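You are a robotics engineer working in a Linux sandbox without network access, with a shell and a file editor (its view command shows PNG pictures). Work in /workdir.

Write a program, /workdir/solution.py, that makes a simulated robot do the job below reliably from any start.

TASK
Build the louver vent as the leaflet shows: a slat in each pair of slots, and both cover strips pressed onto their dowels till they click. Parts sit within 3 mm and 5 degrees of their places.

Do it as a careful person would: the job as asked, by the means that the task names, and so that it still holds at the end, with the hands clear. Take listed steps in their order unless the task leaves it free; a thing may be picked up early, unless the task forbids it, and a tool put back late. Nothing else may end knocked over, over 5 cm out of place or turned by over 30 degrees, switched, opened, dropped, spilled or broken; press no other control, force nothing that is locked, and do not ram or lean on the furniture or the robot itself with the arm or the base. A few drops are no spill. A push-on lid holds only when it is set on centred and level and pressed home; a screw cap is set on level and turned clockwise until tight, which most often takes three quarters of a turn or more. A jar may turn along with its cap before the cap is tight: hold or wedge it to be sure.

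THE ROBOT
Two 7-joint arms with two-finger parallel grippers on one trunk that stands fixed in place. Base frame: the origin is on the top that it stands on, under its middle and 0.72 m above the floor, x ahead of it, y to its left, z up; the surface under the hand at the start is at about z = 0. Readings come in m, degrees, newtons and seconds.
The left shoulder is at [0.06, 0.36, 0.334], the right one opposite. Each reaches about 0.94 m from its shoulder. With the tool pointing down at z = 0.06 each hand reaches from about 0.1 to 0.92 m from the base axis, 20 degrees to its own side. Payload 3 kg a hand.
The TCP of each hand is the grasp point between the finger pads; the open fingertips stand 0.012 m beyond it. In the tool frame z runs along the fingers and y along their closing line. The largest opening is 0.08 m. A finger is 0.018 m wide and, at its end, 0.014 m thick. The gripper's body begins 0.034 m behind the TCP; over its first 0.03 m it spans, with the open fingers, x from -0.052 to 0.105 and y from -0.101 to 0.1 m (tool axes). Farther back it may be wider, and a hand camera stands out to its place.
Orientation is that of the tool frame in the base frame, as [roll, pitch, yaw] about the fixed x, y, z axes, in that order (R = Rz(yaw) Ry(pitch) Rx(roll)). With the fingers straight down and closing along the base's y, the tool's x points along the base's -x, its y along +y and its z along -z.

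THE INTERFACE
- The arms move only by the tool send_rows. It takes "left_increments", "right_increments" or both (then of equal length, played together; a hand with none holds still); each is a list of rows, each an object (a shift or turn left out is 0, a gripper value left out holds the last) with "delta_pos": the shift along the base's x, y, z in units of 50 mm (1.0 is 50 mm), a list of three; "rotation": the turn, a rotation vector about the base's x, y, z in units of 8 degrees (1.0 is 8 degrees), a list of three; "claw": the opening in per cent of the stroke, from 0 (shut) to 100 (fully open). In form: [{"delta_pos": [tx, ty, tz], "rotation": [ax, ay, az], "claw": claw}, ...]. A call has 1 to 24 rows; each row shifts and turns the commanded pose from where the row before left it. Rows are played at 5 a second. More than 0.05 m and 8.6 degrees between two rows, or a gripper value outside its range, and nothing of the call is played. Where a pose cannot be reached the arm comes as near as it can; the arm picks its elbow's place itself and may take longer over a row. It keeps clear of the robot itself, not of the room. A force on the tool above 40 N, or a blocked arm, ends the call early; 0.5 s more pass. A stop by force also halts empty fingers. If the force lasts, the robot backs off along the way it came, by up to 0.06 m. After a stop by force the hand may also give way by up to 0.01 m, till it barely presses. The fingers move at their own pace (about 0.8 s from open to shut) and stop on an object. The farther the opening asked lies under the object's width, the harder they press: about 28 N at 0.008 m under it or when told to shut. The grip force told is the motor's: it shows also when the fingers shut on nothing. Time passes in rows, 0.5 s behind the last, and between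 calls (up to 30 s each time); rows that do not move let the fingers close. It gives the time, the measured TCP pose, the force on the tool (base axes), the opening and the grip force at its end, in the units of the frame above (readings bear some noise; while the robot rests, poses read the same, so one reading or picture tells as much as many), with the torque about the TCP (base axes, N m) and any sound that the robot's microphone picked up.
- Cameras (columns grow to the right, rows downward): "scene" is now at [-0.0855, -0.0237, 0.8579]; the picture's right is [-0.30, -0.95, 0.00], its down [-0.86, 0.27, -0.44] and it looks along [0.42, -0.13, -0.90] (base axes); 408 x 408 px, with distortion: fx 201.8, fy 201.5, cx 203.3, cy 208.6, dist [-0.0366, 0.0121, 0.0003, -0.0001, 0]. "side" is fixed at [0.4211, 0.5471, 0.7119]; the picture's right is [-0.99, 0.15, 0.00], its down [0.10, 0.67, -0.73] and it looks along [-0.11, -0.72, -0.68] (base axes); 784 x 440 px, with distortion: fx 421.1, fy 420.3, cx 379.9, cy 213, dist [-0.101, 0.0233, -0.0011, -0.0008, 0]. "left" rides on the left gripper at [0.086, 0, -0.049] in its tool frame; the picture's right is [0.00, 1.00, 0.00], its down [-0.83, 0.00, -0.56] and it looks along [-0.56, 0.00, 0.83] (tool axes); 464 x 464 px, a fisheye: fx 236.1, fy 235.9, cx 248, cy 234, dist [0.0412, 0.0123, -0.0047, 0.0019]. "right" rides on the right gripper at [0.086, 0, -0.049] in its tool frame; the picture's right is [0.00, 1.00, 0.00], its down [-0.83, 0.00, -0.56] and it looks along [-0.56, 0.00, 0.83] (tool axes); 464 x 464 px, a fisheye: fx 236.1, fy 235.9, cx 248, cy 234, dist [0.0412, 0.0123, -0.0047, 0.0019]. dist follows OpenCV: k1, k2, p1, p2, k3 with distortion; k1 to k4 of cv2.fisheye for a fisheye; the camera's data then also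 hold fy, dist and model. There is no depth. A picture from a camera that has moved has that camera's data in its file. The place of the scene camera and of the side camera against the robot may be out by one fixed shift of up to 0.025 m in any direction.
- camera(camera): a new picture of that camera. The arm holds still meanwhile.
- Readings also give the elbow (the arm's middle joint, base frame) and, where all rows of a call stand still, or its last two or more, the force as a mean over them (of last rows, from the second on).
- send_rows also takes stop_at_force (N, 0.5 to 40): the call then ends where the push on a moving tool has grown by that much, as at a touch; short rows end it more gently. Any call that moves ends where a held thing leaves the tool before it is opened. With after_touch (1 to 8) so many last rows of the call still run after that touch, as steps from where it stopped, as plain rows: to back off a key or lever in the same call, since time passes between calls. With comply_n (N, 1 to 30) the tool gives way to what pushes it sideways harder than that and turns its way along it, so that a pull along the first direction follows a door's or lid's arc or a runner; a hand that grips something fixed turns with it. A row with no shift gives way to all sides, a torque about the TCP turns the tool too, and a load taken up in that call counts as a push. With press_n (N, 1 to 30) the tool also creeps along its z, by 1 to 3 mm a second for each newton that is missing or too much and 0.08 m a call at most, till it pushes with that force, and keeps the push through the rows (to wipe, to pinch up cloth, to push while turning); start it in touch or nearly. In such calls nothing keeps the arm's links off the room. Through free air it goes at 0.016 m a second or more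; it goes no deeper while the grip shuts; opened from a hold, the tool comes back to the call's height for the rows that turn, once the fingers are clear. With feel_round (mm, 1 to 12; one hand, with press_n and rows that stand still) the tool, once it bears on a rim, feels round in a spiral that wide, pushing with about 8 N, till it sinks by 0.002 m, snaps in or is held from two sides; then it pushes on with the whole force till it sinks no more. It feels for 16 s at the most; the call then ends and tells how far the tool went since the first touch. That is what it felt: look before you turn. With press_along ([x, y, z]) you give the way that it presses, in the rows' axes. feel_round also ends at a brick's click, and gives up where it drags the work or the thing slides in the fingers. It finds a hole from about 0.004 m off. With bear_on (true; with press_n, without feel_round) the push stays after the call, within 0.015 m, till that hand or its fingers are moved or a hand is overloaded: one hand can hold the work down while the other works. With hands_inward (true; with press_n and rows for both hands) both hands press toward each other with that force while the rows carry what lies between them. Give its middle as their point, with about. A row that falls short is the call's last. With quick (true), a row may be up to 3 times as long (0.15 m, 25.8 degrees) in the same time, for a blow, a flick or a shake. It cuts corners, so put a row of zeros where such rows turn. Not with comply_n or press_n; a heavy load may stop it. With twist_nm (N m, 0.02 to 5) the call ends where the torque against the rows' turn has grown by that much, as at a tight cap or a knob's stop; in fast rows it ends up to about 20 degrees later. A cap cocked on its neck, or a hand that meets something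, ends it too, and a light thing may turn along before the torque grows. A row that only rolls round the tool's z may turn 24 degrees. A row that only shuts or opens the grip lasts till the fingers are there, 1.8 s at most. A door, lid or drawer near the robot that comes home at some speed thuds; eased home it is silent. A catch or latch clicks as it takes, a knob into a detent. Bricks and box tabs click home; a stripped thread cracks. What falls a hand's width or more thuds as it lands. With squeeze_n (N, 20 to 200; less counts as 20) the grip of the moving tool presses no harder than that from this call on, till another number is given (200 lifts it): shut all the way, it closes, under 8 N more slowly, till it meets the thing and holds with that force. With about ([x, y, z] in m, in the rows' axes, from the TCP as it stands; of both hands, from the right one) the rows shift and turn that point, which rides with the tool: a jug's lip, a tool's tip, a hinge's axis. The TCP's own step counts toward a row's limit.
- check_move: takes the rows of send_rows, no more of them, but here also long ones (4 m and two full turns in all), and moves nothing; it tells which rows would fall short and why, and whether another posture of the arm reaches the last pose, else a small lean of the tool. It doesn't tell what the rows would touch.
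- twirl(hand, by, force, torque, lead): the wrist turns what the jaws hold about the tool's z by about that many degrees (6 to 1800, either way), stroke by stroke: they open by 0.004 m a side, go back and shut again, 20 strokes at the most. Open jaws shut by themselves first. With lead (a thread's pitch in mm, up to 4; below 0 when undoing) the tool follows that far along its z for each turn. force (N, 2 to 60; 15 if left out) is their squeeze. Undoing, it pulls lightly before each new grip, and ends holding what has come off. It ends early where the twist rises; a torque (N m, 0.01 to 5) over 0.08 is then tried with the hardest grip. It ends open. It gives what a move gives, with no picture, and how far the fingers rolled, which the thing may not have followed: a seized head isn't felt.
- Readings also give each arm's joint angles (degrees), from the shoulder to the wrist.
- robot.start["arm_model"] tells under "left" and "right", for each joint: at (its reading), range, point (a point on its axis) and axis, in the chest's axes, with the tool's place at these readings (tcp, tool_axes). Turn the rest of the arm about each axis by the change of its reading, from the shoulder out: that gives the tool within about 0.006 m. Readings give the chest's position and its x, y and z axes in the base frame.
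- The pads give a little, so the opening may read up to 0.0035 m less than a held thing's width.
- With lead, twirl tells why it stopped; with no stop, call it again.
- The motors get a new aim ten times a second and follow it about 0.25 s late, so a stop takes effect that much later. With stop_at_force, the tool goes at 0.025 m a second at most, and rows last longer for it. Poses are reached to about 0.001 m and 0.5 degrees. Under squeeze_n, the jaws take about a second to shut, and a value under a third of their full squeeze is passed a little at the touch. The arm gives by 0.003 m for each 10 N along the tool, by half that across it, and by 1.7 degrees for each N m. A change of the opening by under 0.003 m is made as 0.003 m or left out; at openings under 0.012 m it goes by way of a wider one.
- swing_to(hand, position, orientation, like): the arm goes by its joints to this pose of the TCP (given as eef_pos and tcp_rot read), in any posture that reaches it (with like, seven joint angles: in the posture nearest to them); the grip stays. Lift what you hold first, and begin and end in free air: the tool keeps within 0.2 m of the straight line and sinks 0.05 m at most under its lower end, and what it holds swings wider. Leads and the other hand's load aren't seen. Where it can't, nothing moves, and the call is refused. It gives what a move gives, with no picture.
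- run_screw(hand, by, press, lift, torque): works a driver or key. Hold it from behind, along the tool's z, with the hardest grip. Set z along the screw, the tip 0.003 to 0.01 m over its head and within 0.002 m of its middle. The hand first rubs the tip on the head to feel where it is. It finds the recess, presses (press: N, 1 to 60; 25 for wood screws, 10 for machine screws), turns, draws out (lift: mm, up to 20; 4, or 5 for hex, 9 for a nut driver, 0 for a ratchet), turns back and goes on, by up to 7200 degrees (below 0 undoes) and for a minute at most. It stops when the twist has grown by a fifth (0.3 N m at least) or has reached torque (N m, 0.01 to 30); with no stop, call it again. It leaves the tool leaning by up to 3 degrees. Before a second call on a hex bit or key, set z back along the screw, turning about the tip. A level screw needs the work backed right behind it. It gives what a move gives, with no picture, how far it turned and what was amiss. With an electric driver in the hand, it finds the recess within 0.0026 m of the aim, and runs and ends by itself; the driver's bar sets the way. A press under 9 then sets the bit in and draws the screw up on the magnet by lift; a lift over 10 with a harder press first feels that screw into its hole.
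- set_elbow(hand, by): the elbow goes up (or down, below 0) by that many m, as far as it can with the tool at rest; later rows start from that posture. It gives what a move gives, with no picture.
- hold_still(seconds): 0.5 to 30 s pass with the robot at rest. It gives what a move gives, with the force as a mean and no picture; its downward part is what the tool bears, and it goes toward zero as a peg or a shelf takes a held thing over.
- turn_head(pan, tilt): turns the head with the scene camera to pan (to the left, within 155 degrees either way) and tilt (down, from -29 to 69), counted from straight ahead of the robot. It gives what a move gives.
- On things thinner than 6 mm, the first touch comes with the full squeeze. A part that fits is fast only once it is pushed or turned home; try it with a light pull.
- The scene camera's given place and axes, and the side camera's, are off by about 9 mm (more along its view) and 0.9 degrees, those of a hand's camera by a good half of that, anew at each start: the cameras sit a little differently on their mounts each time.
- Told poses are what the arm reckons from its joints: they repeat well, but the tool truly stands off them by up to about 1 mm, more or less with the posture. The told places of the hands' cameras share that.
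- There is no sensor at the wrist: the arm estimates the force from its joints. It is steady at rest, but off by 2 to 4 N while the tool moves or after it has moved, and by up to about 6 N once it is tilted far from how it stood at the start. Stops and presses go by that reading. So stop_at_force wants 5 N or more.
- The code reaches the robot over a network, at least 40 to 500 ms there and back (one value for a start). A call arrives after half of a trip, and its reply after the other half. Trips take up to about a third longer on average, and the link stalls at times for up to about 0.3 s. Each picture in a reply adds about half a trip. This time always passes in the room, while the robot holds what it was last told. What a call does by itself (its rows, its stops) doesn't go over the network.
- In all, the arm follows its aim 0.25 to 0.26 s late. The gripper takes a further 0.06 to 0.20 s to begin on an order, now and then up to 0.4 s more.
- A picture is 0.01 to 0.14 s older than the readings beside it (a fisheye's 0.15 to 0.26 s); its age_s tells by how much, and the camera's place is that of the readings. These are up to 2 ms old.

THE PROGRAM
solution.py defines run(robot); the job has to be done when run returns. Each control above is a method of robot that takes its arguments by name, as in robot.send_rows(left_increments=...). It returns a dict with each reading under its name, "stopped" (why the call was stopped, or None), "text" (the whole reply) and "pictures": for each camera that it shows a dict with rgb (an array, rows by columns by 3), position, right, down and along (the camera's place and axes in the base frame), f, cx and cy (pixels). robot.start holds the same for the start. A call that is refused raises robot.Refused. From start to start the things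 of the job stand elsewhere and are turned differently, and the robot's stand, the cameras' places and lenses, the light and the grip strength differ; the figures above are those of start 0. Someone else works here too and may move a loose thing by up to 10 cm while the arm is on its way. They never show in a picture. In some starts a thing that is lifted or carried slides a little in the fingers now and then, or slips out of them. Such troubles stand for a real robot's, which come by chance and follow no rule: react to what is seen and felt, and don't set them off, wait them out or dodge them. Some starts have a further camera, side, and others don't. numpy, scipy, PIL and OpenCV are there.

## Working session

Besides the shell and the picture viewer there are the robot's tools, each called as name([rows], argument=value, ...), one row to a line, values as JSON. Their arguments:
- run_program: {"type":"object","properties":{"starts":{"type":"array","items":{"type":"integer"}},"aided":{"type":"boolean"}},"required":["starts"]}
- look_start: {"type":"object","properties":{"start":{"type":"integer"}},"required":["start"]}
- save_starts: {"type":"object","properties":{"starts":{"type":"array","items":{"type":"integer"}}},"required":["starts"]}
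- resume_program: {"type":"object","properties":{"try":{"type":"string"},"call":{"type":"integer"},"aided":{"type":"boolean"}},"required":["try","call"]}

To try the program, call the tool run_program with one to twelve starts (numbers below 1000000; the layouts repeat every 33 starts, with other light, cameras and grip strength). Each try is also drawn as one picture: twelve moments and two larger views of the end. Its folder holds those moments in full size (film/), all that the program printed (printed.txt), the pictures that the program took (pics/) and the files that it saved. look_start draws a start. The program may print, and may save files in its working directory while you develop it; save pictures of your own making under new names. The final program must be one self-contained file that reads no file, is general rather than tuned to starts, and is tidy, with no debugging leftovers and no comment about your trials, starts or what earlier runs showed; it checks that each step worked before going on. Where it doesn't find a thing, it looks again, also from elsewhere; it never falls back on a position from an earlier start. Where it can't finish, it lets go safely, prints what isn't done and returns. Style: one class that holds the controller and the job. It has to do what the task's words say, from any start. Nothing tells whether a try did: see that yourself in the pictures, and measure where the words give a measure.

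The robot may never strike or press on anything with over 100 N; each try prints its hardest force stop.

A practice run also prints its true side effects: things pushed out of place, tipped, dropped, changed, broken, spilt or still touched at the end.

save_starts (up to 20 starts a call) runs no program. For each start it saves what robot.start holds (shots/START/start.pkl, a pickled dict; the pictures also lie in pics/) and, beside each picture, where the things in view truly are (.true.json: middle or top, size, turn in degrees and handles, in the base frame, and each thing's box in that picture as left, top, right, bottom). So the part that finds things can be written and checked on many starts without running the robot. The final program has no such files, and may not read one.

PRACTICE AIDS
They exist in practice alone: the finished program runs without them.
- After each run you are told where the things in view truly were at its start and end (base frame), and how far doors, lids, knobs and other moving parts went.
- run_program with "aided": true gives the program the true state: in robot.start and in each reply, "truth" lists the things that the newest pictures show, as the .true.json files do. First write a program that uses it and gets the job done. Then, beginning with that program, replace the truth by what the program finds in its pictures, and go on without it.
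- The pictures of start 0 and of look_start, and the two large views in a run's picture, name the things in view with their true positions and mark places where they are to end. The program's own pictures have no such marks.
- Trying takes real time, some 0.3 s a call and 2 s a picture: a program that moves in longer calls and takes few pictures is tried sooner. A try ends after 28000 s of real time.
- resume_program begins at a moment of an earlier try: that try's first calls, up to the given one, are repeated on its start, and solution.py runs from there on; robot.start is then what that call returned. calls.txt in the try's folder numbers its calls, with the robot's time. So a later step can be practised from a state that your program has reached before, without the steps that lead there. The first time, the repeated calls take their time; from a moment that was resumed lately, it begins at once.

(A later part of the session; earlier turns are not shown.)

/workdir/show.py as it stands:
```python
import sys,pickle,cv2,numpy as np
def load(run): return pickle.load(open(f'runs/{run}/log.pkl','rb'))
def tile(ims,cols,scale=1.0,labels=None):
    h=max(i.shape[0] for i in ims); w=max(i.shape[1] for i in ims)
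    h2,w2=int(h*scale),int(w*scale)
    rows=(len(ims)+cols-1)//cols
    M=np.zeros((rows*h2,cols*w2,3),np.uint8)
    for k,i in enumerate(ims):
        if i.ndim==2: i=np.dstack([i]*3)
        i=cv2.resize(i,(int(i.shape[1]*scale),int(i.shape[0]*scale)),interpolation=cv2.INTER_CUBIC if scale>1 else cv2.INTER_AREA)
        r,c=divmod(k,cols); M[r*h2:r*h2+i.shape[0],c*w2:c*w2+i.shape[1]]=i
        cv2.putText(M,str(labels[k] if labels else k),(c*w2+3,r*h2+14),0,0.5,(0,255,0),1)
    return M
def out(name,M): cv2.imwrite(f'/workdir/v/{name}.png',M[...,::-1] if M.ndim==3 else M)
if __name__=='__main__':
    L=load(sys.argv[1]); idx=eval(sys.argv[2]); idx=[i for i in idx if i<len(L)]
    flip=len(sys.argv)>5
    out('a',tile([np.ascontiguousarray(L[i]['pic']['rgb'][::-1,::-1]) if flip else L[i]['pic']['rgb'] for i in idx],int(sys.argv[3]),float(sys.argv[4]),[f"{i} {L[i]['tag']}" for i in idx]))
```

```bash
cd /workdir && sed -n 331,622p src/50_job.py; cat src/90_dev.py
```

```text
    def hand_over(self, plan):
        """Passes a slat that is held by its edges to the other hand, which takes it by its faces; gives the new plan."""
        giver, taker = plan.hand, self.other(plan.hand)
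        if not self.can_offer(plan.grip) or not self.bring(plan, plan.place) or not self.present(plan, lambda _: plan.place):
            return None
        flat = self.tool(giver) @ plan.grip @ shift(z=FLAT[2] / 2)
        along, down = -np.sign(plan.grip[0, 3]) * flat[:3, 0], -np.sign(flat[2, 1]) * flat[:3, 1]
        slat, grip = rigid([along, np.cross(down, along), down], flat[:3, 3] - SLAT[2] / 2 * down), GRIPS[SLAT][3][1]
        grasp = slat @ inv(grip)
        self.grip(taker, OPENING[SLAT])
        if self.swing(taker, shift(*-0.12 * down) @ grasp) and self.move(taker, shift(*-0.03 * down) @ grasp):
            if self.move(taker, grasp, step=0.005, stop_at_force=8):
                self.grip(taker, 0)
        if self.holds(taker, SLAT):
            self.grip(giver, 0.056)
            self.move(giver, self.aim[giver] @ shift(z=-0.03), self.aim[giver] @ shift(z=-0.12))
            places = [(cost + self.strain(taker, place @ inv(grip)), place) for cost, place in self.slat_places(taker, grip, None)]
            groove = next(groove for groove in self.grooves if all(apart(groove, slat)[0] > 0.02 for slat in self.slats))
            return SimpleNamespace(hand=taker, size=SLAT, grip=grip, rest=groove, place=min(places, key=lambda item: item[0])[1])
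        self.grip(taker, OPENING[SLAT])
        self.move(taker, shift(*-0.1 * down) @ self.aim[taker])
        return None

    def recover_slat(self):
        """Picks up the slat that got away, or brings it nearer to that; gives the plan for it, or None."""
        flat, self.lost = self.find_stray(FLAT, self.lost), None
        if flat is None:
            self.slats = []
        elif self.slot_of(flat) is not None:
            self.empty.remove(self.slot_of(flat))
        elif (plan := self.choose([flat], FLAT, self.flat_places)) is None:
            self.lost = self.drag(FLAT, flat)
        elif not self.fetch(plan, functools.partial(self.locate_stray, FLAT)):
            self.lost = flat[:3, 3]
        elif passed := self.hand_over(plan):
            return passed
        else:
            self.lay_down(plan)
        return None

    # ---------------------------------------------------------------- the slats

    @staticmethod
    def home(frame, slot):
        return frame @ shift(HOME_X - slot * SLOT_PITCH, 0, HOME_Z) @ turn("y", 45) @ turn("z", 90) @ DOWN @ shift(z=-SLAT[2] / 2)

    def slats_in(self):
        return [self.home(self.frame, slot) for slot in range(SLOTS) if slot not in self.empty]

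    def mouth(self, frame, tilt, side):
        """A slat that leans by tilt, with its lower edge just inside the mouths of the next pair of slots."""
        edge = frame @ shift(FIRST_MOUTH - self.empty[0] * SLOT_PITCH - 0.0039, 0, FRAME_TOP - 0.0047)
        return edge @ turn("y", tilt) @ turn("z", 90 * side) @ DOWN @ shift(z=-SLAT[2])

    def lean(self, grip, side, taken=None):
        """The most that a slat can lean at its slots before the hand's body nears the frame or a standing slat."""
        tops = [carry(slat, np.linspace((-0.08, 0, 0), (0.08, 0, 0), 9)) for slat in self.slats if slat is not taken]
        for tilt in range(32, 14, -1):
            tool = self.mouth(self.frame, tilt, side) @ inv(grip)
            x, y, z = carry(inv(tool), np.reshape(tops, (-1, 3))).T
            struck = ((np.abs(x - 0.025) < 0.085) & (np.abs(y) < 0.106) & (z < -0.028)).any()
            if carry(tool, BODY_POINTS)[:, 2].min() > FRAME_TOP + 0.003 and not struck:
                break
        return tilt

    def slat_places(self, _, grip, slat):
        tilts = {side: self.lean(grip, side, slat) for side in (-1, 1)}
        return [(max(30 - tilt, 0) / 8, self.mouth(self.frame, tilt, side)) for side, tilt in tilts.items()]

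    def locate_slat(self, view, expected):
        """The standing slat at an expected place, measured; if it is not there, the list of slats is dropped."""
        angles = heading(expected[:, 0]) + np.arange(-9, 10, 1.5)
        for _, place in self.search([view], expected[:3, 3], 0.02, 0.001, angles, self.slat_score, 0.6, (0.13, 0.025)):
            pose = place @ turn("x", 180)
            fit = self.fit([view], self.outline(view, pose, SLAT), WOOD, pose, (0.002, 0.001, 0.0002, 0.05, 0.05, 1))
            if fit.met > 0.35:
                return shift(*fit.pose[:2, 3], SLAT_TOP) @ turn("z", heading(fit.pose[:, 0])) @ turn("x", 180)
        self.slats = []
        return None

    def fetch_slat(self):
        """Takes a slat from a stand; gives the plan for it, or None."""
        if not self.search_again(lambda: self.slats, self.list_slats):
            self.lost = self.suspect_place(FLAT)
        elif (plan := self.choose(self.slats, SLAT, self.slat_places)) is None:
            self.slats = []
        elif self.fetch(plan, self.locate_slat):
            self.slats = [slat for slat in self.slats if slat is not plan.part]
            return plan
        return None

    def slat_stage(self, hand, side, grip):
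        """Where a slat is looked at: above its slots, with its near end in front of the plain top of the rail."""
        eye = carry(inv(grip), self.mount[hand][:3, 3])
        behind = max(eye[0] + (SLAT[0] / 2 - eye[0]) * (SLAT[2] + 0.02 - eye[2]) / (z - eye[2]) for z in (0, SLAT[2]))
        mouth = self.mouth(self.frame, self.lean(grip, side), side)
        return shift(*-0.012 * self.frame[:3, 0]) @ mouth @ shift(np.clip(behind, 0.075, 0.096) - behind, 0, -0.027)

    def insert_slat(self, plan):
        """Sets the held slat's edge into the mouths and lets it slide home; tells whether it was let go there."""
        hand, side = plan.hand, np.sign(plan.place[:3, 0] @ -self.frame[:3, 1])
        stage = functools.partial(self.slat_stage, hand, side)
        goal = stage(plan.grip)
        origin, end = (carry(inv(self.frame), pose[:3, 3])[0] for pose in (self.aim[hand], goal))
        entry = shift(*(math.copysign(0.21, origin) - end) * self.frame[:3, 0]) @ goal
        path = [entry, goal] if abs(origin) > 0.21 and self.strain(hand, entry @ inv(plan.grip)) < math.inf else [goal]
        if not self.bring(plan, *path):
            return False
        for _ in range(4):
            view = self.present(plan, stage)
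            if view is None:
                break
            mouth = self.mouth(self.measure_frame(view), self.lean(plan.grip, side), side)
            self.settle(hand, mouth @ shift(z=-0.012) @ inv(plan.grip))
            inward, above = mouth[:3, 2], self.aim[hand]
            if self.holds(hand, SLAT) and self.move(hand, shift(*0.014 * inward) @ above, step=0.004) and self.entered(plan):
                self.grip(hand, 0.012)
                self.send(hand, [{}])
                self.move(hand, shift(*-0.01 * inward) @ above, step=0.01)
                return True
            self.move(hand, shift(*-0.01 * inward) @ above, stage(plan.grip) @ inv(plan.grip), step=0.01)
        return False

    def entered(self, plan):
        """Whether both ends went in: a slat with one end on a rail has been turned in the fingers."""
        view = self.look(plan.hand)
        held = view.tool @ plan.grip
        edges = self.outline(view, held, SLAT)
        fit = self.fit([view], edges[edges[:, 2, 0] >= 0], BROWN, held, (0.0001, 0.0003, 0.001, 0.2, 3, 0.2))
        return True

    def slat_height(self, view, slot):
        """How far up its slots a slat stands, or None if they hold none."""
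        home, lifts = self.home(self.measure_frame(view), slot), np.arange(-0.001, 0.009, 0.00025)
        face = self.project(view, carry(home, np.linspace((-0.055, 0.003, 0.016), (0.055, 0.003, 0.016), 20)))[None]
        if np.mean(self.sample(view.red, face) > 0.5) > 0.2:
            return None
        poses = np.array([home @ shift(z=-lift) for lift in lifts])
        edges = np.array(self.edge((-0.06, -0.003, CHAMFER), (0.06, -0.003, CHAMFER), 30, (0, 1, 0)))
        halves = self.contrast(view, poses, edges, 1.2).reshape(len(lifts), 2, -1).mean(axis=2)
        return lifts[halves.argmax(axis=0)].max() if halves.max(axis=0).min() > 0.25 else None

    def slat_is_home(self, hand):
        """Looks down on the newest slat, and pushes it along its slots if it has stopped short."""
        slot, tilted = self.empty[0], self.aim[hand]
        over = shift(*-0.04 * self.frame[:3, 0]) @ at_height(tilted, SWING)
        for _ in range(3):
            self.move(hand, raised(self.aim[hand], 0.02), over)
            height = self.slat_height(self.look(hand), slot)
            if height is None or height < 0.0015:
                break
            top = self.home(self.frames[hand], slot)
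            push = rigid([tilted[:3, 0] * (1, 1, 0), tilted[:3, 1] * (1, 1, 0), (0, 0, -1)], (*top[:2, 3], FRAME_TOP + FINGERTIP))
            self.grip(hand, 0)
            if self.strain(hand, push) < math.inf and self.move(hand, raised(push, 0.04), shift(*-0.014 * top[:3, 2]) @ push):
                self.move(hand, push, step=0.003, stop_at_force=10)
        if height is None:
            self.lost = self.home(self.frame, slot)[:3, 3]
        return height is not None

    def build_slats(self):
        for _ in range(SLOTS + 30):
            plan = self.fetch_slat() if self.lost is None else self.recover_slat()
            if plan and not self.insert_slat(plan):
                self.lay_down(plan)
            elif plan and self.slat_is_home(plan.hand):
                self.empty.pop(0)
            if not self.empty:
                return
        raise GiveUp("a slat would not go in")

    # ---------------------------------------------------------------- the cover strips

    @staticmethod
    def seat(frame, rail, flip):
        return frame @ shift(0, rail * DOWEL_Y, FRAME_TOP + STRIP[2]) @ turn("z", flip) @ DOWN

    def locate_strip(self, view, expected):
        """The strip on the bench at an expected place, measured; if it is not there, the list of strips is dropped."""
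        angles = heading(expected[:, 0]) + np.arange(-6, 7)
        for _, place in self.search([view], expected[:3, 3], 0.025, 0.002, angles, self.strip_score, 0.3, (0.3, 0.024)):
            fit = self.fit([view], self.strip_edges(), LIGHT, place @ turn("x", 180), (0.004, 0.002, 0.0005, 0.1, 0.1, 1))
            if fit.met > 0.45:
                return shift(*fit.pose[:2, 3], STRIP[2]) @ turn("z", heading(fit.pose[:, 0])) @ turn("x", 180)
        self.strips = []
        return None

    def strip_places(self, rail, *_):
        return [(0, self.seat(self.frame, rail, flip)) for flip in (0, 180)]

    def fetch_strip(self, rail):
        """Takes a strip from the bench; gives the plan for it, or None."""
        if not self.search_again(lambda: self.strips, self.list_strips):
            self.lost = self.suspect_place(STRIP)
        elif (plan := self.choose(self.strips, STRIP, functools.partial(self.strip_places, rail))) is None:
            self.lost = self.drag(STRIP, self.strips.pop(0))
        elif self.fetch(plan, self.locate_strip):
            self.strips = [strip for strip in self.strips if strip is not plan.part]
            return plan
        return None

    def recover_strip(self, rail):
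        """Picks up the strip that got away, or brings it nearer to that; gives the plan for it, or None."""
        strip, self.lost = self.find_stray(STRIP, self.lost), None
        if strip is None:
            self.strips = []
        elif (plan := self.choose([strip], STRIP, functools.partial(self.strip_places, rail))) is None:
            self.lost = self.drag(STRIP, strip)
        elif not self.fetch(plan, functools.partial(self.locate_stray, STRIP)):
            self.lost = strip[:3, 3]
        else:
            return plan
        return None

    def set_strip(self, plan, rail):
        """Lowers the held strip over both dowels, feeling for them if need be, and lets it go; gives its seat, or None."""
        hand, flip = plan.hand, 180 * (plan.place[:3, 0] @ self.frame[:3, 0] > 0)
        stage = shift(*-0.052 * rail * self.frame[:3, 1]) @ raised(plan.place, 0.022)
        for _ in range(3):
            view = self.bring(plan, stage) and self.present(plan, lambda _: stage)
            if not view:
                break
            seat = self.seat(self.measure_frame(view), rail, flip)
            tool = seat @ inv(plan.grip)
            self.move(hand, raised(tool, 0.022), step=0.015)
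            self.settle(hand, raised(tool, 0.015), 0.0003)
            if self.holds(hand, STRIP):
                self.move(hand, raised(self.aim[hand], -0.0155), step=0.003, stop_at_force=10)
            for _ in range(2):
                if self.holds(hand, STRIP) and self.tool(hand)[2, 3] > tool[2, 3] + 0.003:
                    self.bear(hand, [{}] * 5, 8, feel_round=3)
            if not self.holds(hand, STRIP):
                break
            if self.tool(hand)[2, 3] < tool[2, 3] + 0.003:
                self.grip(hand, OPENING[STRIP])
                self.lift_off(hand)
                return seat
            self.lift_off(hand)
        return None

    def press_strip(self, hand, seat):
        """Presses a strip down with shut fingertips until it clicks."""
        self.grip(hand, 0)
        self.heard = ""
        for along in (0, 0.1, -0.1, 0):
            touch = seat @ shift(along, 0, -FINGERTIP)
            self.move(hand, raised(touch, 0.015), raised(touch, 0.002), step=0.02)
            self.bear(hand, [{}] * 16, 29)
            self.lift_off(hand)
            if "snap" in self.heard or "click" in self.heard:
                return True
        self.lost = seat[:3, 3]
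        return False

    def build_strips(self):
        far = round(self.away() @ self.frame[:3, 1])
        for rail in (far, -far):
            for _ in range(10):
                plan = self.fetch_strip(rail) if self.lost is None else self.recover_strip(rail)
                seat = plan and self.set_strip(plan, rail)
                if plan and seat is None:
                    self.lay_down(plan)
                elif plan and self.press_strip(plan.hand, seat):
                    self.covers.append(seat)
                    break
            else:
                raise GiveUp("a cover strip would not go on")

    # ---------------------------------------------------------------- the job

    def run(self):
        try:
            views = self.survey()
            self.find_frame(views)
            for hand in HANDS * 3:
                if hand not in self.frames:
                    self.calibrate(hand)
            if not self.frames:
                raise GiveUp("the frame could not be measured")
            self.outline_bench(views)
            self.list_slats(views)
            self.list_strips(views)
            self.build_slats()
            self.build_strips()
        except GiveUp as reason:
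            print(f"Not finished, {reason}: {len(self.empty)} slats and {2 - len(self.covers)} cover strips are not in place.")
        for hand in HANDS:
            self.park(hand)


def run(robot):
    LouverJob(robot).run()


# ======================= DEV ONLY =======================
def run(robot):
    import pickle, traceback, sys, random
    log, events, trail, flags = [], [], [], []
    rnd = random.Random(str(robot.start['pictures']['left']['rgb'][::50, ::50].sum()) + str(CFG.get('seed')))
    class Dev(LouverJob):
        fuse = None; drops = 0; offset = 0
        def look(self, hand):
            self.send(hand, [{}])
            r = self.robot.camera(camera=hand)
            tag = sys._getframe(1).f_code.co_name
            tag = sys._getframe(2).f_code.co_name if tag == '<listcomp>' else tag
            log.append(dict(tag=tag, hand=hand, pic=r['pictures'][hand], tool=self.tool(hand), truth=r.get('truth'), opening=self.opening(hand),
                            state={k: v for k, v in self.state.items() if k not in ('pictures', 'truth', 'arm_model')}, mount=self.mount[hand].copy(),
                            frame=self.frames.get(hand), fits=[],
                            world={k: list(getattr(self, k)) for k in ('empty', 'slats', 'strips', 'grooves', 'covers')}, lost=self.lost))
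            events.append(f"{self.state['clock']:.1f} look#{len(log)-1} {tag} {hand}")
            return self.develop(hand, r['pictures'][hand], self.tool(hand), self.opening(hand))
        def fit(self, views, edges, channel, pose, doubt, mount_doubt=(0, 0)):
            f = super().fit(views, edges, channel, pose, doubt, mount_doubt)
            log[-1]['fits'].append((edges.astype(np.float32), pose, f.pose, f.met))
            d = inv(pose) @ f.pose
            if len(log[-1]['fits']) < 4: events.append(f"      fit n={len(edges)} met={f.met:.2f} {np.round(d[:3,3]*1e3,1)} {np.round(Rotation.from_matrix(d[:3,:3]).as_rotvec(degrees=True),1)}")
            return f
        def note(self, r):
            super().note(r)
            fr = sys._getframe(1); names = []
            while fr and len(names) < 4:
                if fr.f_code.co_name not in ('send', 'note', 'wrapped') and fr.f_code.co_name not in names: names.append(fr.f_code.co_name)
                fr = fr.f_back
            extra = [l[:200] for l in r['text'].split('\n') if l.startswith(('heard', 'stopped')) or 'felt' in l or 'first touch' in l or 'short' in l or 'out of reach' in l]
            h = self.last
            events.append(f"{r['clock']:.1f} {'<'.join(names[:3])} {h[0]} {np.round(np.array(r[h+'_eef_pos'])*1e3,1).tolist()} {r[h+'_tcp_rot']} F={r[h+'_contact_force']} o={r[h+'_opening']} q={np.round(r[h+'_joint angles']).astype(int).tolist()} {extra or ''}")
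            if 'left the tool' in str(r['stopped']): flag('SLIP')
            if 'passed its limit' in str(r['stopped']): flag('HIT ' + '<'.join(names[:3]))
            if r.get('truth'): trail.append((r['clock'], r['truth']))
        def send(self, hand, rows, **o):
            self.last = hand
            if self.state['clock'] > CFG.get('limit', 1500): CFG['limit'] = 1e9; raise GiveUp('time')
            if self.fuse is not None and any('delta_pos' in r for r in rows):
                if len(rows) > self.fuse:
                    rows = [dict(r) for r in rows[:self.fuse + 3]]; rows[self.fuse]['claw'] = (self.opening(hand) + 0.02) / 0.0008
                    self.fuse = None; self.drops += 1
                    super().send(hand, rows, **o); events.append('!! forced drop')
                    super().send(hand, [{}, {}, {'claw': 0}]); self.state['stopped'] = 'forced'
                    return
                self.fuse -= len(rows)
            super().send(hand, rows, **o)
        def swing(self, hand, pose):
            self.last = hand; ok = super().swing(hand, pose)
            if not ok: flag(f"swing failed {hand} {np.round(pose[:3,3],3)}")
            return ok
        def insert_slat(self, plan):
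            fresh = hasattr(plan, 'part')
            if fresh and rnd.random() < CFG.get('slat', 0): self.fuse = rnd.randrange(0, CFG.get('span', 22))
            self.offset = rnd.choice((-0.004, 0.004)) if rnd.random() < CFG.get('miss', 0) else 0
            try: return super().insert_slat(plan)
            finally: self.fuse = None
        def measure_frame(self, view):
            f = super().measure_frame(view); off, self.offset = self.offset, 0
            if np.ndim(off) == 0: off = shift(y=off)
            if np.abs(off - np.eye(4)).max() > 0: events.append(f'!! forced miss {off[:2, 3] * 1e3} {heading(off[:, 0]):.2f}')
            return f @ off
        def set_strip(self, plan, rail):
            if rnd.random() < CFG.get('strip', 0): self.fuse = rnd.randrange(0, 20)
            if CFG.get('smiss'): a = rnd.uniform(0, 6.28); self.offset = shift(0.002 * math.cos(a), 0.002 * math.sin(a)) @ turn('z', rnd.uniform(-.5, .5))
            try: return super().set_strip(plan, rail)
            finally: self.fuse = None
        def climb(self, views, size, pose):
            r = super().climb(views, size, pose); log[-1].setdefault('climbs', []).append((pose, *r)); return r
        def find_stray(self, size, centre):
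            p = super().find_stray(size, centre); log[-1]['stray'] = (size, centre, p)
            flag(f"stray#{len(log)-1}" + (' none' if p is None else ''), p is None); return p
        def drag(self, size, pose): flag('drag'); return super().drag(size, pose)
    def flag(text, show=True):
        events.append('!! ' + text)
        if show: flags.append(f"{job.state['clock']:.0f}s {text}")
    def watch(name, bad):
        f = getattr(Dev, name)
        def wrapped(self, *a, **k):
            r = f(self, *a, **k)
            if bad(r): flag(name + ' x')
            return r
        setattr(Dev, name, wrapped)
    for name in ('take', 'entered', 'slat_is_home', 'press_strip', 'travel', 'sweep'): watch(name, lambda r: not r)
    for name in ('locate_slat', 'locate_strip', 'hand_over', 'drag'): watch(name, lambda r: r is None)
    job = Dev(robot)
    if CFG.get('skip'):
        job.empty = []; job.build_slats = lambda: None
    try: job.run()
    except Exception: traceback.print_exc(file=sys.stdout)
    if log: log[0]['start'] = robot.start; log[0]['trail'] = trail
    pickle.dump(log, open('log.pkl', 'wb')); open('events.txt', 'w').write('\n'.join(events) + '\n')
    print('empty', job.empty, 'covers', len(job.covers), 'forced', job.drops, '; '.join(flags[:8]))
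```

```bash
cd /workdir && ls runs | tail -12; ls runs/021_start1 | head; grep -n -i "refus" runs/021_start1/calls.txt | head; cat brief.py; cat ev.py
```

```text
017_start3
018_start10
018_start13
018_start23
018_start9
019_start10
019_start30
019_start9
020_start1
020_start3
021_start1
021_start3
calls.txt
events.txt
film
film.png
log.pkl
pics
printed.txt
solution.py
import sys,re
# one line per step of a run
L=open(f'/workdir/runs/{sys.argv[1]}/events.txt').read().split('\n'); t0,t1=(map(float,sys.argv[2:4]) if len(sys.argv)>3 else (0,1e9))
out=[];last=None;t=0
for l in L:
    m=re.match(r'(\d+\.\d) (\S+) (\S+)',l)
    if m: t=float(m.group(1))
    if not t0<=t<=t1: continue
    if l.startswith('!!'): out.append('['+l[3:50]+']'); last=None
    elif m and not m.group(2).startswith('look'):
        names=[n for n in m.group(2).split('<') if n in ('take','drag','hand_over','lay_down','insert_slat','slat_is_home','set_strip','press_strip','look_round','fetch','survey')]
        if names and (names[0],m.group(3))!=last: last=(names[0],m.group(3)); out.append(f"{t:.0f}:{names[0]}-{m.group(3)}")
print(' '.join(out))
import sys,re
run=sys.argv[1]; pat=sys.argv[2] if len(sys.argv)>2 else r'!!|stopped'; b=int(sys.argv[3]) if len(sys.argv)>3 else 2; a=int(sys.argv[4]) if len(sys.argv)>4 else 0
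L=open(f'/workdir/runs/{run}/events.txt').read().split('\n')
if pat[0]=='@':
    t0,t1=map(float,pat[1:].split('-')); keep=set(); t=0
    for i,l in enumerate(L):
        m=re.match(r'(\d+\.\d)',l)
        if m: t=float(m.group(1))
        if t0<=t<=t1: keep.add(i)
else: keep={k for i,l in enumerate(L) if re.search(pat,l) for k in range(i-b,i+a+1)}
last=-1
for i in sorted(keep):
    if 0<=i<len(L):
        l=L[i]
        if re.match(r'[\d.]+ look<',l): continue
        l=l.replace('; the commanded pose is now the measured one','').replace('swing<swing','swing').replace(', ',',').replace('.0,',',').replace('.0]',']')
        l=re.sub(r'\s+',' ',l)
        print(('\n' if i>last+2 and last>=0 else '')+l[:230]); last=i
```

```bash
cd /workdir && python3 brief.py 021_start1 | head -150
```

```text
2:survey-l 5:survey-r 50:fetch-l 60:take-l 76:insert_slat-l 90:slat_is_home-l 92:fetch-l 98:take-l 114:insert_slat-l 130:slat_is_home-l 133:fetch-l 138:take-l 154:insert_slat-l [forced drop] 160:insert_slat-l 166:look_round-l [stray#23] 197:fetch-l 207:take-l 219:insert_slat-l 235:slat_is_home-l 238:fetch-l 247:take-l 264:insert_slat-l 280:slat_is_home-l 283:fetch-l 289:take-l [forced drop] [sweep x] 307:look_round-l [stray#36] 336:fetch-l 343:take-l 361:hand_over-r [swing failed right [ 0.3   -0.1    0.253]] 362:hand_over-r [hand_over x] 371:lay_down-l 376:look_round-l [stray#42] [drag] [drag x] 398:fetch-l 405:take-l [forced drop] [sweep x] 423:look_round-l [stray#47] 452:fetch-l 459:take-l 478:hand_over-r [swing failed right [ 0.3   -0.1    0.253]] 479:hand_over-r [hand_over x] 489:lay_down-l 494:look_round-l [stray#53] 516:fetch-l 522:take-l 538:hand_over-r [hand_over x] 567:lay_down-l 572:look_round-l [stray#59] 595:fetch-l 602:take-l 618:hand_over-r 630:hand_over-l [sweep x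] [swing failed right [0.445 0.071 0.125]] [travel x] 645:lay_down-r 649:look_round-r [stray#65] 671:fetch-l 680:take-l 699:hand_over-r [swing failed right [ 0.303 -0.102  0.252]] 701:hand_over-r
```

```bash
cd /workdir && python3 ev.py 021_start1 @350-372; echo; python3 ev.py 021_start1 @528-568; echo; python3 ev.py 021_start1 @608-648; grep -n "swing_to" runs/021_start1/calls.txt | sed -n 1,3p; grep -n -i -E "refus|error" runs/021_start1/calls.txt | head -3
```

```text
350.6 move<take<fetch l [496.1,212.1,48.1] [179.9,-0.1,-179.9] F=[-1.3,1.1,5.3] o=0.047 q=[25,20,-5,144,6,16,14] 
352.2 grip<take<fetch l [496.2,212.2,48.1] [179.6,0.1,-179.7] F=[-1.4,0.1,6.8] o=0.0374 q=[26,21,-6,144,6,16,15] 
353.6 move<take<fetch l [496.2,212.4,66] [179.9,-0.2,-179.7] F=[0,-0.1,0.1] o=0.0374 q=[26,18,-6,144,6,19,15] 
355.2 move<withdraw<bring l [444.4,211.9,105.8] [179.9,-0.1,-179.7] F=[0.2,-0.1,0.6] o=0.0374 q=[28,5,-7,154,2,21,20] 
357.8 move<sweep<<genexpr> l [369.8,2.4,162.9] [-135.1,0.1,179.8] F=[-1.6,0.8,2] o=0.0374 q=[34,2,12,148,100,30,-46] 
358.7 look#38 present left
 fit n=124 met=0.92 [-0.3 0.1 1.6] [0. 0.2 0. ]
 fit n=124 met=0.92 [-0. 0. 0.] [0. 0. 0.]
360.8 grip<hand_over<recover_slat r [339.6,-360.1,500] [179.9,-20,-180] F=[0.4,-1,1.8] o=0.0261 q=[0,-35,0,125,0,110,0] 
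!! swing failed right [ 0.3 -0.1 0.253]
362.1 grip<hand_over<recover_slat r [339.6,-360.1,500] [179.9,-20,-180] F=[0.4,-1,1.8] o=0.0261 q=[0,-35,0,125,0,110,0] 
363.7 move<hand_over<recover_slat r [339.3,-431.3,570.6] [179.8,-19.9,180] F=[0.4,0.6,0.6] o=0.0261 q=[-2,-31,-6,111,-6,120,-8] 
!! hand_over x
365.1 swing<park<bring r [340.2,-359.5,500] [-179.8,-20,179.8] F=[1.8,-0.6,2.3] o=0.0261 q=[0,-35,0,125,0,110,0] 
369.6 move<sweep<<genexpr> l [356.7,119.3,104.9] [179.9,0.2,-90.2] F=[0.8,0.1,0] o=0.0374 q=[126,17,-79,157,41,26,100] 
370.9 move<bring<lay_down l [357.2,119.4,72.5] [179.9,0.2,-90.2] F=[0.2,0,1.2] o=0.0374 q=[108,20,-59,155,51,22,93] 

528.8 grip<take<fetch l [358.8,18.6,52.3] [-179.9,0.2,90.1] F=[-0.5,1.2,1.7] o=0.0377 q=[48,19,1,145,0,16,-41] 
530.1 move<take<fetch l [357.9,18.9,73.2] [-179.8,0.2,90.1] F=[0.8,-0.2,0.1] o=0.0377 q=[47,15,1,146,0,19,-41] 
531.5 move<withdraw<bring l [358.1,18.6,104.7] [-180,0.4,90.1] F=[0.5,0.5,-0.6] o=0.0377 q=[47,10,2,147,0,23,-41] 
535.3 move<sweep<<genexpr> l [369.8,3.1,162.7] [-135.2,0.1,180] F=[-2.5,0.7,1.3] o=0.0377 q=[36,2,10,148,100,30,-46] 
536.3 look#55 present left
 fit n=124 met=0.90 [-1.2 0. -0.1] [ 0. 0.2 -0.1]
 fit n=124 met=0.88 [-0.1 0. 0. ] [ 0. 0. -0.]
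537.8 grip<hand_over<recover_slat r [340.1,-359.8,499.8] [-180,-20,-179.9] F=[1.7,0.8,0.3] o=0.0261 q=[0,-35,0,125,0,110,0] 
543.6 swing<hand_over<recover_slat r [302.1,-97.3,254.1] [-133.8,-12.3,-13.1] F=[1.6,0.5,2.9] o=0.0261 q=[22,-43,35,174,107,28,-208] 
545.2 move<hand_over<recover_slat r [301.4,-32.4,190.5] [-133.7,-12.2,-13.1] F=[2,-1.1,5.2] o=0.0261 q=[-12,-52,81,166,132,47,-208] 
547.2 move<hand_over<recover_slat r [302.2,-11.9,169.5] [-133.7,-12.2,-13.1] F=[1.6,-0.9,5] o=0.0261 q=[-17,-63,91,164,138,54,-201] 
553.0 grip<hand_over<recover_slat r [302.2,-12.3,169.2] [-133.8,-11.9,-13.4] F=[0.6,-2.4,2.4] o=0.011 q=[-17,-63,91,164,138,54,-201] 
554.1 grip<hand_over<recover_slat r [302.1,-11.2,170.4] [-133.6,-12.4,-13] F=[1.6,-0.7,4] o=0.0261 q=[-17,-63,91,164,138,54,-201] 
555.7 move<hand_over<recover_slat r [302.1,-82.8,240.3] [-133.7,-12.4,-13.1] F=[2.7,0.9,3] o=0.0261 q=[2,-55,60,174,116,46,-203] 
!! hand_over x
561.6 swing<park<bring r [339.6,-360.2,499.9] [179.8,-19.9,-179.8] F=[0.4,0.9,0.8] o=0.0261 q=[0,-36,0,125,0,110,0] 
566.2 move<sweep<<genexpr> l [357.5,119.1,105.1] [179.8,0.1,-90.2] F=[-0.3,-1,0.6] o=0.0377 q=[126,16,-78,157,39,25,101] 
567.4 move<bring<lay_down l [357.9,119.2,71.2] [179.9,0.2,-90.3] F=[-0.2,0.3,0.3] o=0.0377 q=[107,20,-57,155,50,22,93] 

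609.3 grip<take<fetch l [356.9,19.3,52.8] [176,1.3,89.6] F=[-0.7,1.1,0.6] o=0.0374 q=[49,19,-1,147,-10,10,-33] 
610.4 move<take<fetch l [355.1,20.2,72.9] [176,1.3,89.6] F=[-1.4,1.5,-1.2] o=0.0374 q=[48,15,0,148,-9,13,-33] 
611.8 move<withdraw<bring l [355.8,19.7,104.7] [176,1.3,89.6] F=[0.4,0,-0.4] o=0.0374 q=[47,9,2,149,-8,18,-35] 
615.6 move<sweep<<genexpr> l [369.8,2.8,163.2] [-135.2,-0.1,179.9] F=[-1.8,1.3,1] o=0.0374 q=[33,2,12,148,100,30,-46] 
616.6 look#61 present left
 fit n=124 met=0.33 [-1.3 -0.3 -0.6] [ 0. 1.3 -0.1]
 fit n=124 met=0.33 [-0.2 -0. 0. ] [ 0. 0. -0.]
 fit n=124 met=0.33 [-1.3 -0.3 -0.6] [ 0. 1.3 -0.1]
618.5 grip<hand_over<recover_slat r [339.7,-360,499.8] [179.7,-19.8,-179.8] F=[0.9,0.1,1.5] o=0.0261 q=[0,-36,0,125,0,110,0] 
624.4 swing<hand_over<recover_slat r [301.9,-98.4,254.9] [-133.7,-11.4,-13.8] F=[2.3,2.3,4.3] o=0.0261 q=[27,-41,30,174,106,25,-209] 
625.9 move<hand_over<recover_slat r [301.7,-34.2,191.5] [-133.6,-11.4,-13.9] F=[1.9,-0.7,3] o=0.0261 q=[-11,-50,79,166,132,45,-209] 
627.9 move<hand_over<recover_slat r [301.3,-13,170.1] [-133.6,-11.4,-13.8] F=[0.2,-0.2,3.5] o=0.0261 q=[-17,-60,90,164,138,53,-202] 
629.3 grip<hand_over<recover_slat r [301.2,-13,169.9] [-134.2,-11.6,-13.4] F=[1.4,-1.2,2.6] o=0.0055 q=[-17,-60,90,164,137,52,-202] 
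630.5 grip<hand_over<recover_slat l [370.1,2.5,162.2] [-135.2,0,-179.9] F=[-2.1,0.7,1.1] o=0.0563 q=[33,2,13,148,100,29,-46] 
632.5 move<hand_over<recover_slat l [369.8,88,247.1] [-135.2,0,-179.8] F=[-2.4,-0.7,1.2] o=0.0563 q=[30,-21,4,160,75,39,-27] 
635.4 swing<park<bring l [339.9,360.2,500.4] [179.9,-20,180] F=[-0.3,0.2,1.5] o=0.0563 q=[0,-35,0,125,0,110,0] 
638.2 move<sweep<<genexpr> r [345.8,24.2,151.7] [-153.6,-15.2,-58.6] F=[-1,-1.1,1.4] o=0.0052 q=[-33,-48,106,147,61,18,-101] ["right hand out of reach,approached as far as the arm can: row 8 (row 8: the arm would meet the robot's 
!! sweep x
!! swing failed right [0.445 0.071 0.125]
!! travel x
643.5 move<sweep<<genexpr> r [338.9,-230.2,105.7] [179.9,-17.9,179.9] F=[-0.5,2.1,1.8] o=0.0052 q=[-59,-45,91,157,61,66,-22] 
644.7 move<bring<lay_down r [338.5,-230.3,73.2] [180,-17.8,179.9] F=[1,0,2.7] o=0.0052 q=[-65,-45,100,156,66,62,-25] 
646.6 move<lay_down<build_slats r [338.6,-229.7,60] [180,-17.9,179.9] F=[0.3,1.7,2.9] o=0.0052 q=[-68,-45,104,155,68,61,-26] ["stopped in row 5 (right hand): the force on the tool changed by as much as was asked; the commanded pos
647.8 grip<lay_down<build_slats r [338.5,-229.7,60] [180,-17.9,179.9] F=[0.1,1.3,1.9] o=0.0264 q=[-68,-45,104,155,68,61,-26] 
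1:1 2.3 s swing_to
2:2 4.6 s swing_to
7:7 10.0 s swing_to
```

```bash
cd /workdir && cat dev.py | head -60; python3 - <<'E'
import pickle
L=pickle.load(open('lay.pkl','rb'))
print(type(L), len(L))
k=list(L)[0] if isinstance(L,dict) else 0
print(str(L[k])[:2500])
E
```

```text
import importlib.util,sys,glob,time,os
from show import *
np.set_printoptions(suppress=True,linewidth=200,precision=2)
src=''.join(open(f'/workdir/src/{n}.py').read() for n in ('10_head','30_arm','40_vision','50_job'))
exec(compile(src,'sol','exec'))
def job(L):
    j=LouverJob(SimpleNamespace(start=L[0]['start']))
    j.mount={h:j.read_mount(h) for h in HANDS}; j.arm={h:j.read_arm(h) for h in HANDS}
    j.views=[j.develop(e['hand'],e['pic'],e['tool'],e['opening']) for e in L[:2]]
    return j
def V(j,e): return j.develop(e['hand'],e['pic'],e['tool'],e['opening'])
RUNS=['010_start0']+[f'012_start{s}' for s in (28,7,16,1,3,4,5)]
def truth(e,name): return [t for t in e['truth'] if t['name']==name]
def g8(x,lo=0,hi=1): return np.clip((x-lo)/(hi-lo)*255,0,255).astype(np.uint8)
light=lambda v:v.light
brown=lambda v:v.brown
def six(T): return np.r_[T[:3,3]*1e3,Rotation.from_matrix(T[:3,:3]).as_rotvec(degrees=True)]
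def calib(j,L,verbose=False,n=4):
    f=j.search(j.views,(0.35,0,0.025),0.5,0.005,range(0,180,4),j.frame_score,0.1,(0.3,0.2))[0][1]
    E=j.frame_edges(); j.frames={}
    t=[t for t in L[0]['start']['truth'] if t['name']=='louver frame'][0]; j.true=shift(*t['centre'][:2])@turn('z',t['yaw'])
    for h in HANDS:
        vs=[V(j,e) for e in L if e['tag']=='cal' and e['hand']==h][:n]
        c=at_height(j.search(vs[:1],f[:3,3],0.04,0.002,heading(f[:,0])+np.arange(-5,6),j.frame_score,0.1,(0.3,0.2))[0][1],0)
        r=[j.fit(vs[:1],E,light,c@turn('z',a)@shift(z=z),(.004,.004,.005,.7,.7,1.0)) for a in (0,180) for z in (-.009,0,.009)]
        b=max(r,key=lambda x:x.met)
        flat=shift(*b.pose[:2,3])@turn('z',heading(b.pose[:,0]))
        m0=j.mount[h]; j.mount[h]=inv(vs[0].tool)@shift(z=-b.pose[2,3])@j.camera(vs[0])
        r2=j.fit(vs,E,light,flat,(.003,.003,.0001,.03,.03,.3),(.003,.5))
        j.mount[h]=j.mount[h]@r2.mount; m=inv(m0)@j.mount[h]
        r3=j.fit(vs,E,light,r2.pose,(.001,.001,.0001,.02,.02,.1),(.001,.2))
        j.mount[h]=j.mount[h]@r3.mount; j.frames[h]=r3.pose
        if verbose: print(' ',h[0],np.round([x.met for x in r+[r2,r3]],2),six(inv(j.true)@r3.pose),six(m@r3.mount),np.abs(six(r3.mount)).max().round(2))
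def draw(j,v,items,scale=2,box=None):
    im=cv2.resize((v.rgb*(0.6+0.4*v.clear[...,None])).astype(np.uint8),None,fx=scale,fy=scale,interpolation=cv2.INTER_CUBIC)
    for (E,p),c in zip(items,[(0,255,0),(0,255,255),(255,0,255)]):
        for u,w in (j.project(v,carry(p,E[:,0]))+0.5)*scale-0.5:
            if 0<=u<im.shape[1] and 0<=w<im.shape[0]: cv2.circle(im,(int(round(u)),int(round(w))),1,c,-1)
    return im if box is None else np.ascontiguousarray(im[box[1]*scale:box[3]*scale,box[0]*scale:box[2]*scale])
def job2(L):
    j=job(L)
    for e in L:
        if e['frame'] is not None: j.frames[e['hand']]=j.frame=e['frame']; j.mount[e['hand']]=e['mount']
    j.outline_bench(j.views); return j
def near(p,T):
    if not T: return 999
    return min(np.linalg.norm(np.array(t['centre'][:2])-p[:2,3]) for t in T)*1e3
def held_truth(e,name):
    T=[t for t in e['truth'] if t['name']==name]
    return min(T,key=lambda t:np.linalg.norm(np.array(t['centre'])-e['tool'][:3,3])) if T else None
def restore(j,e):
    for k,v in e['world'].items(): setattr(j,k,list(v))
def desc(p,size=None):
    size=size or FLAT
    c=carry(p,(0,0,size[2]/2))*1e3
    return f"[{c[0]:.1f},{c[1]:.1f},{c[2]:.1f}] yaw{(heading(p[:,0])+90)%180-90:.1f} pitch{math.degrees(math.asin(p[2,0])):.1f} roll{math.degrees(math.asin(p[2,1])):.1f}"
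def tdesc(e,p,name):
    T=[t for t in e['truth'] if t['name']==name]
    t=min(T,key=lambda t:np.linalg.norm(np.array(t['centre'])-p)); return f"{np.round(np.array(t['centre'])*1e3).astype(int).tolist()} yaw{t['yaw']} tilt{t['tilt']} z{np.round(np.array(t['foot_top_z'])*1e3).astype(int).tolist()}"
<class 'dict'> 33
[{'name': 'louver slat', 'centre': [0.409, 0.246, 0.031], 'size': [0.006, 0.155, 0.038], 'yaw': -88.0, 'tilt': 0, 'foot_top_z': [0.012, 0.051], 'box': [390, 10, 484, 142]}, {'name': 'louver slat', 'centre': [0.41, 0.206, 0.031], 'size': [0.006, 0.155, 0.038], 'yaw': -88.0, 'tilt': 0, 'foot_top_z': [0.012, 0.051], 'box': [373, 6, 465, 137]}, {'name': 'louver slat', 'centre': [0.412, 0.166, 0.031], 'size': [0.006, 0.155, 0.038], 'yaw': -88.0, 'tilt': 0, 'foot_top_z': [0.012, 0.051], 'box': [355, 3, 443, 132]}, {'name': 'louver slat', 'centre': [0.413, 0.126, 0.031], 'size': [0.006, 0.155, 0.038], 'yaw': -88.0, 'tilt': 0, 'foot_top_z': [0.012, 0.051], 'box': [337, 0, 416, 125]}, {'name': 'louver slat', 'centre': [0.345, -0.39, 0.031], 'size': [0.006, 0.155, 0.038], 'yaw': -124.0, 'tilt': 0, 'foot_top_z': [0.012, 0.051], 'box': [-3, -17, 76, 105]}, {'name': 'louver slat', 'centre': [0.322, -0.423, 0.031], 'size': [0.006, 0.155, 0.038], 'yaw': -124.0, 'tilt': 0, 'foot_top_z': [0.012, 0.051], 'box': [-19, -12, 58, 101]}, {'name': 'louver slat', 'centre': [0.3, -0.456, 0.031], 'size': [0.006, 0.155, 0.038], 'yaw': -124.0, 'tilt': 0, 'foot_top_z': [0.012, 0.051], 'box': [-14, 5, 33, 86]}, {'name': 'louver slat', 'centre': [0.278, -0.489, 0.031], 'size': [0.006, 0.155, 0.038], 'yaw': -124.0, 'tilt': 0, 'foot_top_z': [0.012, 0.051]}, {'name': 'louver slat', 'centre': [0.256, -0.523, 0.031], 'size': [0.006, 0.155, 0.038], 'yaw': -124.0, 'tilt': 0, 'foot_top_z': [0.012,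 0.051]}, {'name': 'cover strip', 'centre': [0.215, -0.083, 0.006], 'size': [0.32, 0.026, 0.012], 'yaw': -92.0, 'tilt': 0, 'foot_top_z': [0.0, 0.012]}, {'name': 'cover strip', 'centre': [0.276, -0.134, 0.006], 'size': [0.32, 0.026, 0.012], 'yaw': -89.0, 'tilt': 0, 'foot_top_z': [0.0, 0.012], 'box': [75, -43, 311, 7]}, {'name': 'leaflet', 'centre': [0.702, -0.117, 0.133], 'size': [0.42, 0.193, 0.265], 'yaw': -93.0, 'tilt': 0, 'foot_top_z': [0.0, 0.265], 'box': [44, 177, 367, 374]}, {'name': 'slat stand', 'centre': [0.3, -0.456, 0.012], 'size': [0.1, 0.2, 0.024], 'yaw': -34.0, 'tilt': 0, 'foot_top_z': [0.0, 0.024], 'box': [-21, -22, 89, 108]}, {'name': 'louver frame', 'centre': [0.445, -0.13, 0.023], 'size': [0.354, 0.21, 0.047], 'yaw': -90.0, 'tilt': 0, 'foot_top_z': [0.0, 0.047], 'box': [35, 3, 350, 168]}, {'name': 'slat stand', 'centre': [0.411, 0.186, 0.012], 'size': [0.1, 0.16, 0.024], 'yaw': 2.0, 'tilt': 0, 'foot_top_z': [0.0, 0.024], 'box': [336, 23, 456, 119]}]
```

View /workdir/start0/pics/000_side.png

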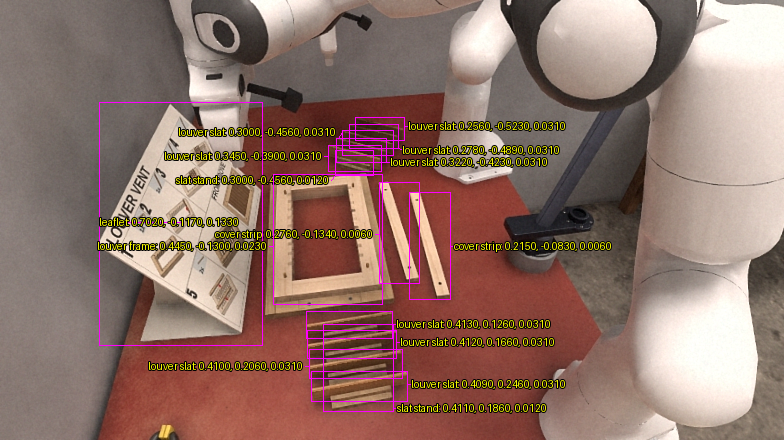

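```bash
cd /workdir && python3 - <<'E'
import pickle
L=pickle.load(open('lay.pkl','rb'))
for k in sorted(L):
    f=[t for t in L[k] if t['name']=='louver frame'][0]; l=[t for t in L[k] if t['name']=='leaflet']
    s=[t for t in L[k] if t['name']=='slat stand']; c=[t for t in L[k] if t['name']=='cover strip']
    print(k,f['centre'][:2],f['yaw'],'leaf',l and l[0]['centre'][:2],'stands',[(*t['centre'][:2],t['yaw']) for t in s],'strips',[(*t['centre'][:2],t['yaw']) for t in c])
print({t['name'] for k in L for t in L[k]})
E
cat strays.py; python3 -c "
import pickle,numpy as np
s=pickle.load(open('/workdir/shots/0/start.pkl','rb'))
print(s['arm_model']['left']['range'],s['arm_model']['right']['range'])"
```

```text
0 [0.445, -0.13] -90.0 leaf [0.702, -0.117] stands [(0.3, -0.456, -34.0), (0.411, 0.186, 2.0)] strips [(0.215, -0.083, -92.0), (0.276, -0.134, -89.0)]
1 [0.445, 0.07] -90.0 leaf [0.692, 0.199] stands [(0.464, 0.438, 2.0), (0.319, -0.266, -1.0)] strips [(0.157, -0.021, -77.0), (0.249, 0.073, -85.0)]
# re-run the stray search offline on logged look_round views
from dev import *
def episodes(run):
    L=load(run); j=job2(L)
    for i,e in enumerate(L):
        if 'stray' in e:
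            k=i
            while L[k-1]['tag']=='look_round' and 'stray' not in L[k-1]: k-=1
            restore(j,e); yield j,L,i,[V(j,x) for x in L[k:i+1]]
def stray_truth(L,i,size,p):
    name='louver slat' if size==FLAT else 'cover strip'
    T=[t for e in L[max(i-3,0):i+1] for t in e['truth'] or [] if t['name']==name] if L[i]['truth'] else []
    if not T: return 'no truth'
    t=min(T[::-1],key=lambda t:np.linalg.norm(np.array(t['centre'])-p))
    return f"{np.round(np.array(t['centre'])*1e3).astype(int).tolist()} yaw{t['yaw']} tilt{t['tilt']} z{np.round(np.array(t['foot_top_z'])*1e3).astype(int).tolist()}"
if __name__=='__main__':
    for run in sys.argv[2:]:
        for n,(j,L,i,vs) in enumerate(episodes(run)):
            if n>=int(sys.argv[1]): break
            size,centre,p0=L[i]['stray']; j.look_round=lambda c:vs
            res=[]; cl=j.climb
            j.climb=lambda *a:(res.append(cl(*a)),res[-1])[1]
            t=time.time(); p=j.find_stray(size,centre); del j.climb
            print(run,i,len(vs),'%.1fs'%(time.time()-t),'ran:',p0 is not None and desc(p0,size))
            res.sort(key=lambda r:-r[0]); shown=[]
            for s,q in res:
                if len(shown)<3 and all(apart(q,o)[0]>0.01 for o in shown):
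                    shown.append(q); print('   %.2f'%s,'a' if j.accounted_for(size,q) else ' ',desc(q,size),'|',stray_truth(L,i,size,q[:3,3]))
            if p is not None:
                plan=j.choose([p],size,j.flat_places if size==FLAT else functools.partial(j.strip_places,1))
                print('   plan',plan and (plan.hand,round(plan.cost,2),six(plan.grip)))
[[-164.0, 164.0], [-99.0, 99.0], [-164.0, 164.0], [6.0, 174.0], [-164.0, 164.0], [-33.0, 179.0], [-209.0, 119.0]] [[-164.0, 164.0], [-99.0, 99.0], [-164.0, 164.0], [6.0, 174.0], [-164.0, 164.0], [-33.0, 179.0], [-209.0, 119.0]]Traceback (most recent call last):
  File "<stdin>", line 4, in <module>
IndexError: list index out of range
```

```bash
cd /workdir && python3 - <<'E'
import pickle
L=pickle.load(open('lay.pkl','rb'))
for k in sorted(L):
    f=[t for t in L[k] if t['name']=='louver frame']; l=[t for t in L[k] if t['name']=='leaflet']
    s=[t for t in L[k] if t['name']=='slat stand']; c=[t for t in L[k] if t['name']=='cover strip']
    r=lambda t:f"{t['centre'][0]*100:.0f},{t['centre'][1]*100:.0f}/{t['yaw']:.0f}"
    print(k,'F',*map(r,f),'L',*map(r,l),'S',*map(r,s),'C',*map(r,c))
print({t['name'] for k in L for t in L[k]})
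E
```

```text
0 F 44,-13/-90 L 70,-12/-93 S 30,-46/-34 41,19/2 C 22,-8/-92 28,-13/-89
1 F 44,7/-90 L 69,20/-90 S 46,44/2 32,-27/-1 C 16,-2/-77 25,7/-85
2 F L 72,-0/-90 S 42,-38/-2 54,33/-27 C 18,1/93 27,-4/-87
3 F 44,7/-90 L 70,8/-89 S 46,-29/0 37,41/-18 C 14,12/-92 26,9/-81
4 F 44,2/-90 L 69,10/-88 S 49,40/0 C 14,7/68 25,2/-93
5 F 44,7/-90 L 71,-4/-85 S 48,38/-23 41,-26/-9 C 13,10/-87 24,-8/-104
6 F 44,-3/-90 L 72,-12/-91 S 44,-41/-26 48,33/-27 C 15,10/76 24,-15/-93
7 F 44,7/-90 L 69,3/-88 S 42,43/-14 46,-30/-1 C 17,-11/-129 27,40/89
8 F 44,-8/-90 L 70,-8/-87 S 33,-42/-21 48,28/-37 C 15,-1/-107 26,-10/-89
9 F 44,-13/-90 L 71,-11/-92 S 36,-51/15 C 11,-14/96 26,-20/-95
10 F 40,-13/-90 L 65,-13/-94 S 46,19/16 47,-51/-25 C 11,-14/-77 22,-9/-86
11 F 44,-3/-90 L 69,3/-87 S 39,-39/30 44,36/4 C 26,15/-86 13,-14/101
12 F L 67,-1/-89 S 45,-33/33 51,37/33 C 13,4/73 22,-0/-90
13 F 44,-3/-90 L 69,1/-93 S 41,34/-33 39,-38/20 C 10,1/96 23,15/-107
14 F 44,-8/-90 L 71,-5/-95 S 37,-46/-22 C 13,-6/68 26,-13/-88
15 F 40,2/-90 L 64,6/-90 S 45,-34/23 C 13,12/106 22,5/-89
16 F 44,-8/-90 L 70,-7/-93 S 51,-44/26 33,27/0 C 23,-22/81 8,-8/87
17 F 44,-3/-90 L 70,-11/-94 S 46,-41/0 C 19,16/-89 22,-18/-89
18 F 44,-3/-90 L 70,-13/-89 S 39,-41/-32 55,27/-15 C 14,3/113 26,-10/-90
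19 F 44,-3/-90 L 70,-4/-86 S 55,31/38 41,-37/-22 C 15,6/94 28,4/85
20 F 44,7/-90 L 70,9/-89 S 42,-31/8 36,40/-29 C 15,-2/77 26,-7/78
21 F 44,-3/-90 L 70,-0/-91 S 43,-40/13 45,34/16 C 14,3/-103 28,-6/-93
22 F 40,2/-90 L 67,6/-91 S 39,-35/-12 C 13,0/-80 23,2/-86
23 F 44,2/-90 L 70,8/-83 S 52,-35/-26 46,39/9 C 12,0/-79 28,9/-90
24 F 44,-3/-90 L 69,-8/-89 S 55,34/-30 35,-36/7 C 15,10/-106 26,-2/-87
25 F 44,-3/-90 L 72,-6/-88 S 33,-36/-6 C 16,12/71 26,-1/-89
26 F 44,-3/-90 L 69,-12/-95 S 32,-37/-23 44,32/6 C 16,-4/-97 27,-6/-95
27 F 44,-3/-90 L 71,6/-87 S 42,-42/-31 C 18,-6/-79 26,-7/-94
28 F 41,-6/-45 L 62,9/-44 S 65,-34/72 C 12,-19/166 31,-19/-47
29 F 44,7/-90 L 70,14/-87 S 47,39/-24 32,-29/-23 C 15,4/-84 26,18/87
30 F 44,-3/-90 L 69,4/-89 S 56,-38/35 47,32/17 C 12,-10/-99 24,-2/94
31 F 44,7/-90 L 69,12/-89 S 52,-31/-4 C 16,15/95 28,-4/-93
32 F 44,-3/-90 L 72,-0/-90 S 52,-37/-6 51,34/-36 C 21,-22/92 28,-10/-89
{'leaflet', 'cover strip', 'spring clamp', 'louver frame', 'folding rule', 'slat stand', 'louver slat'}
```

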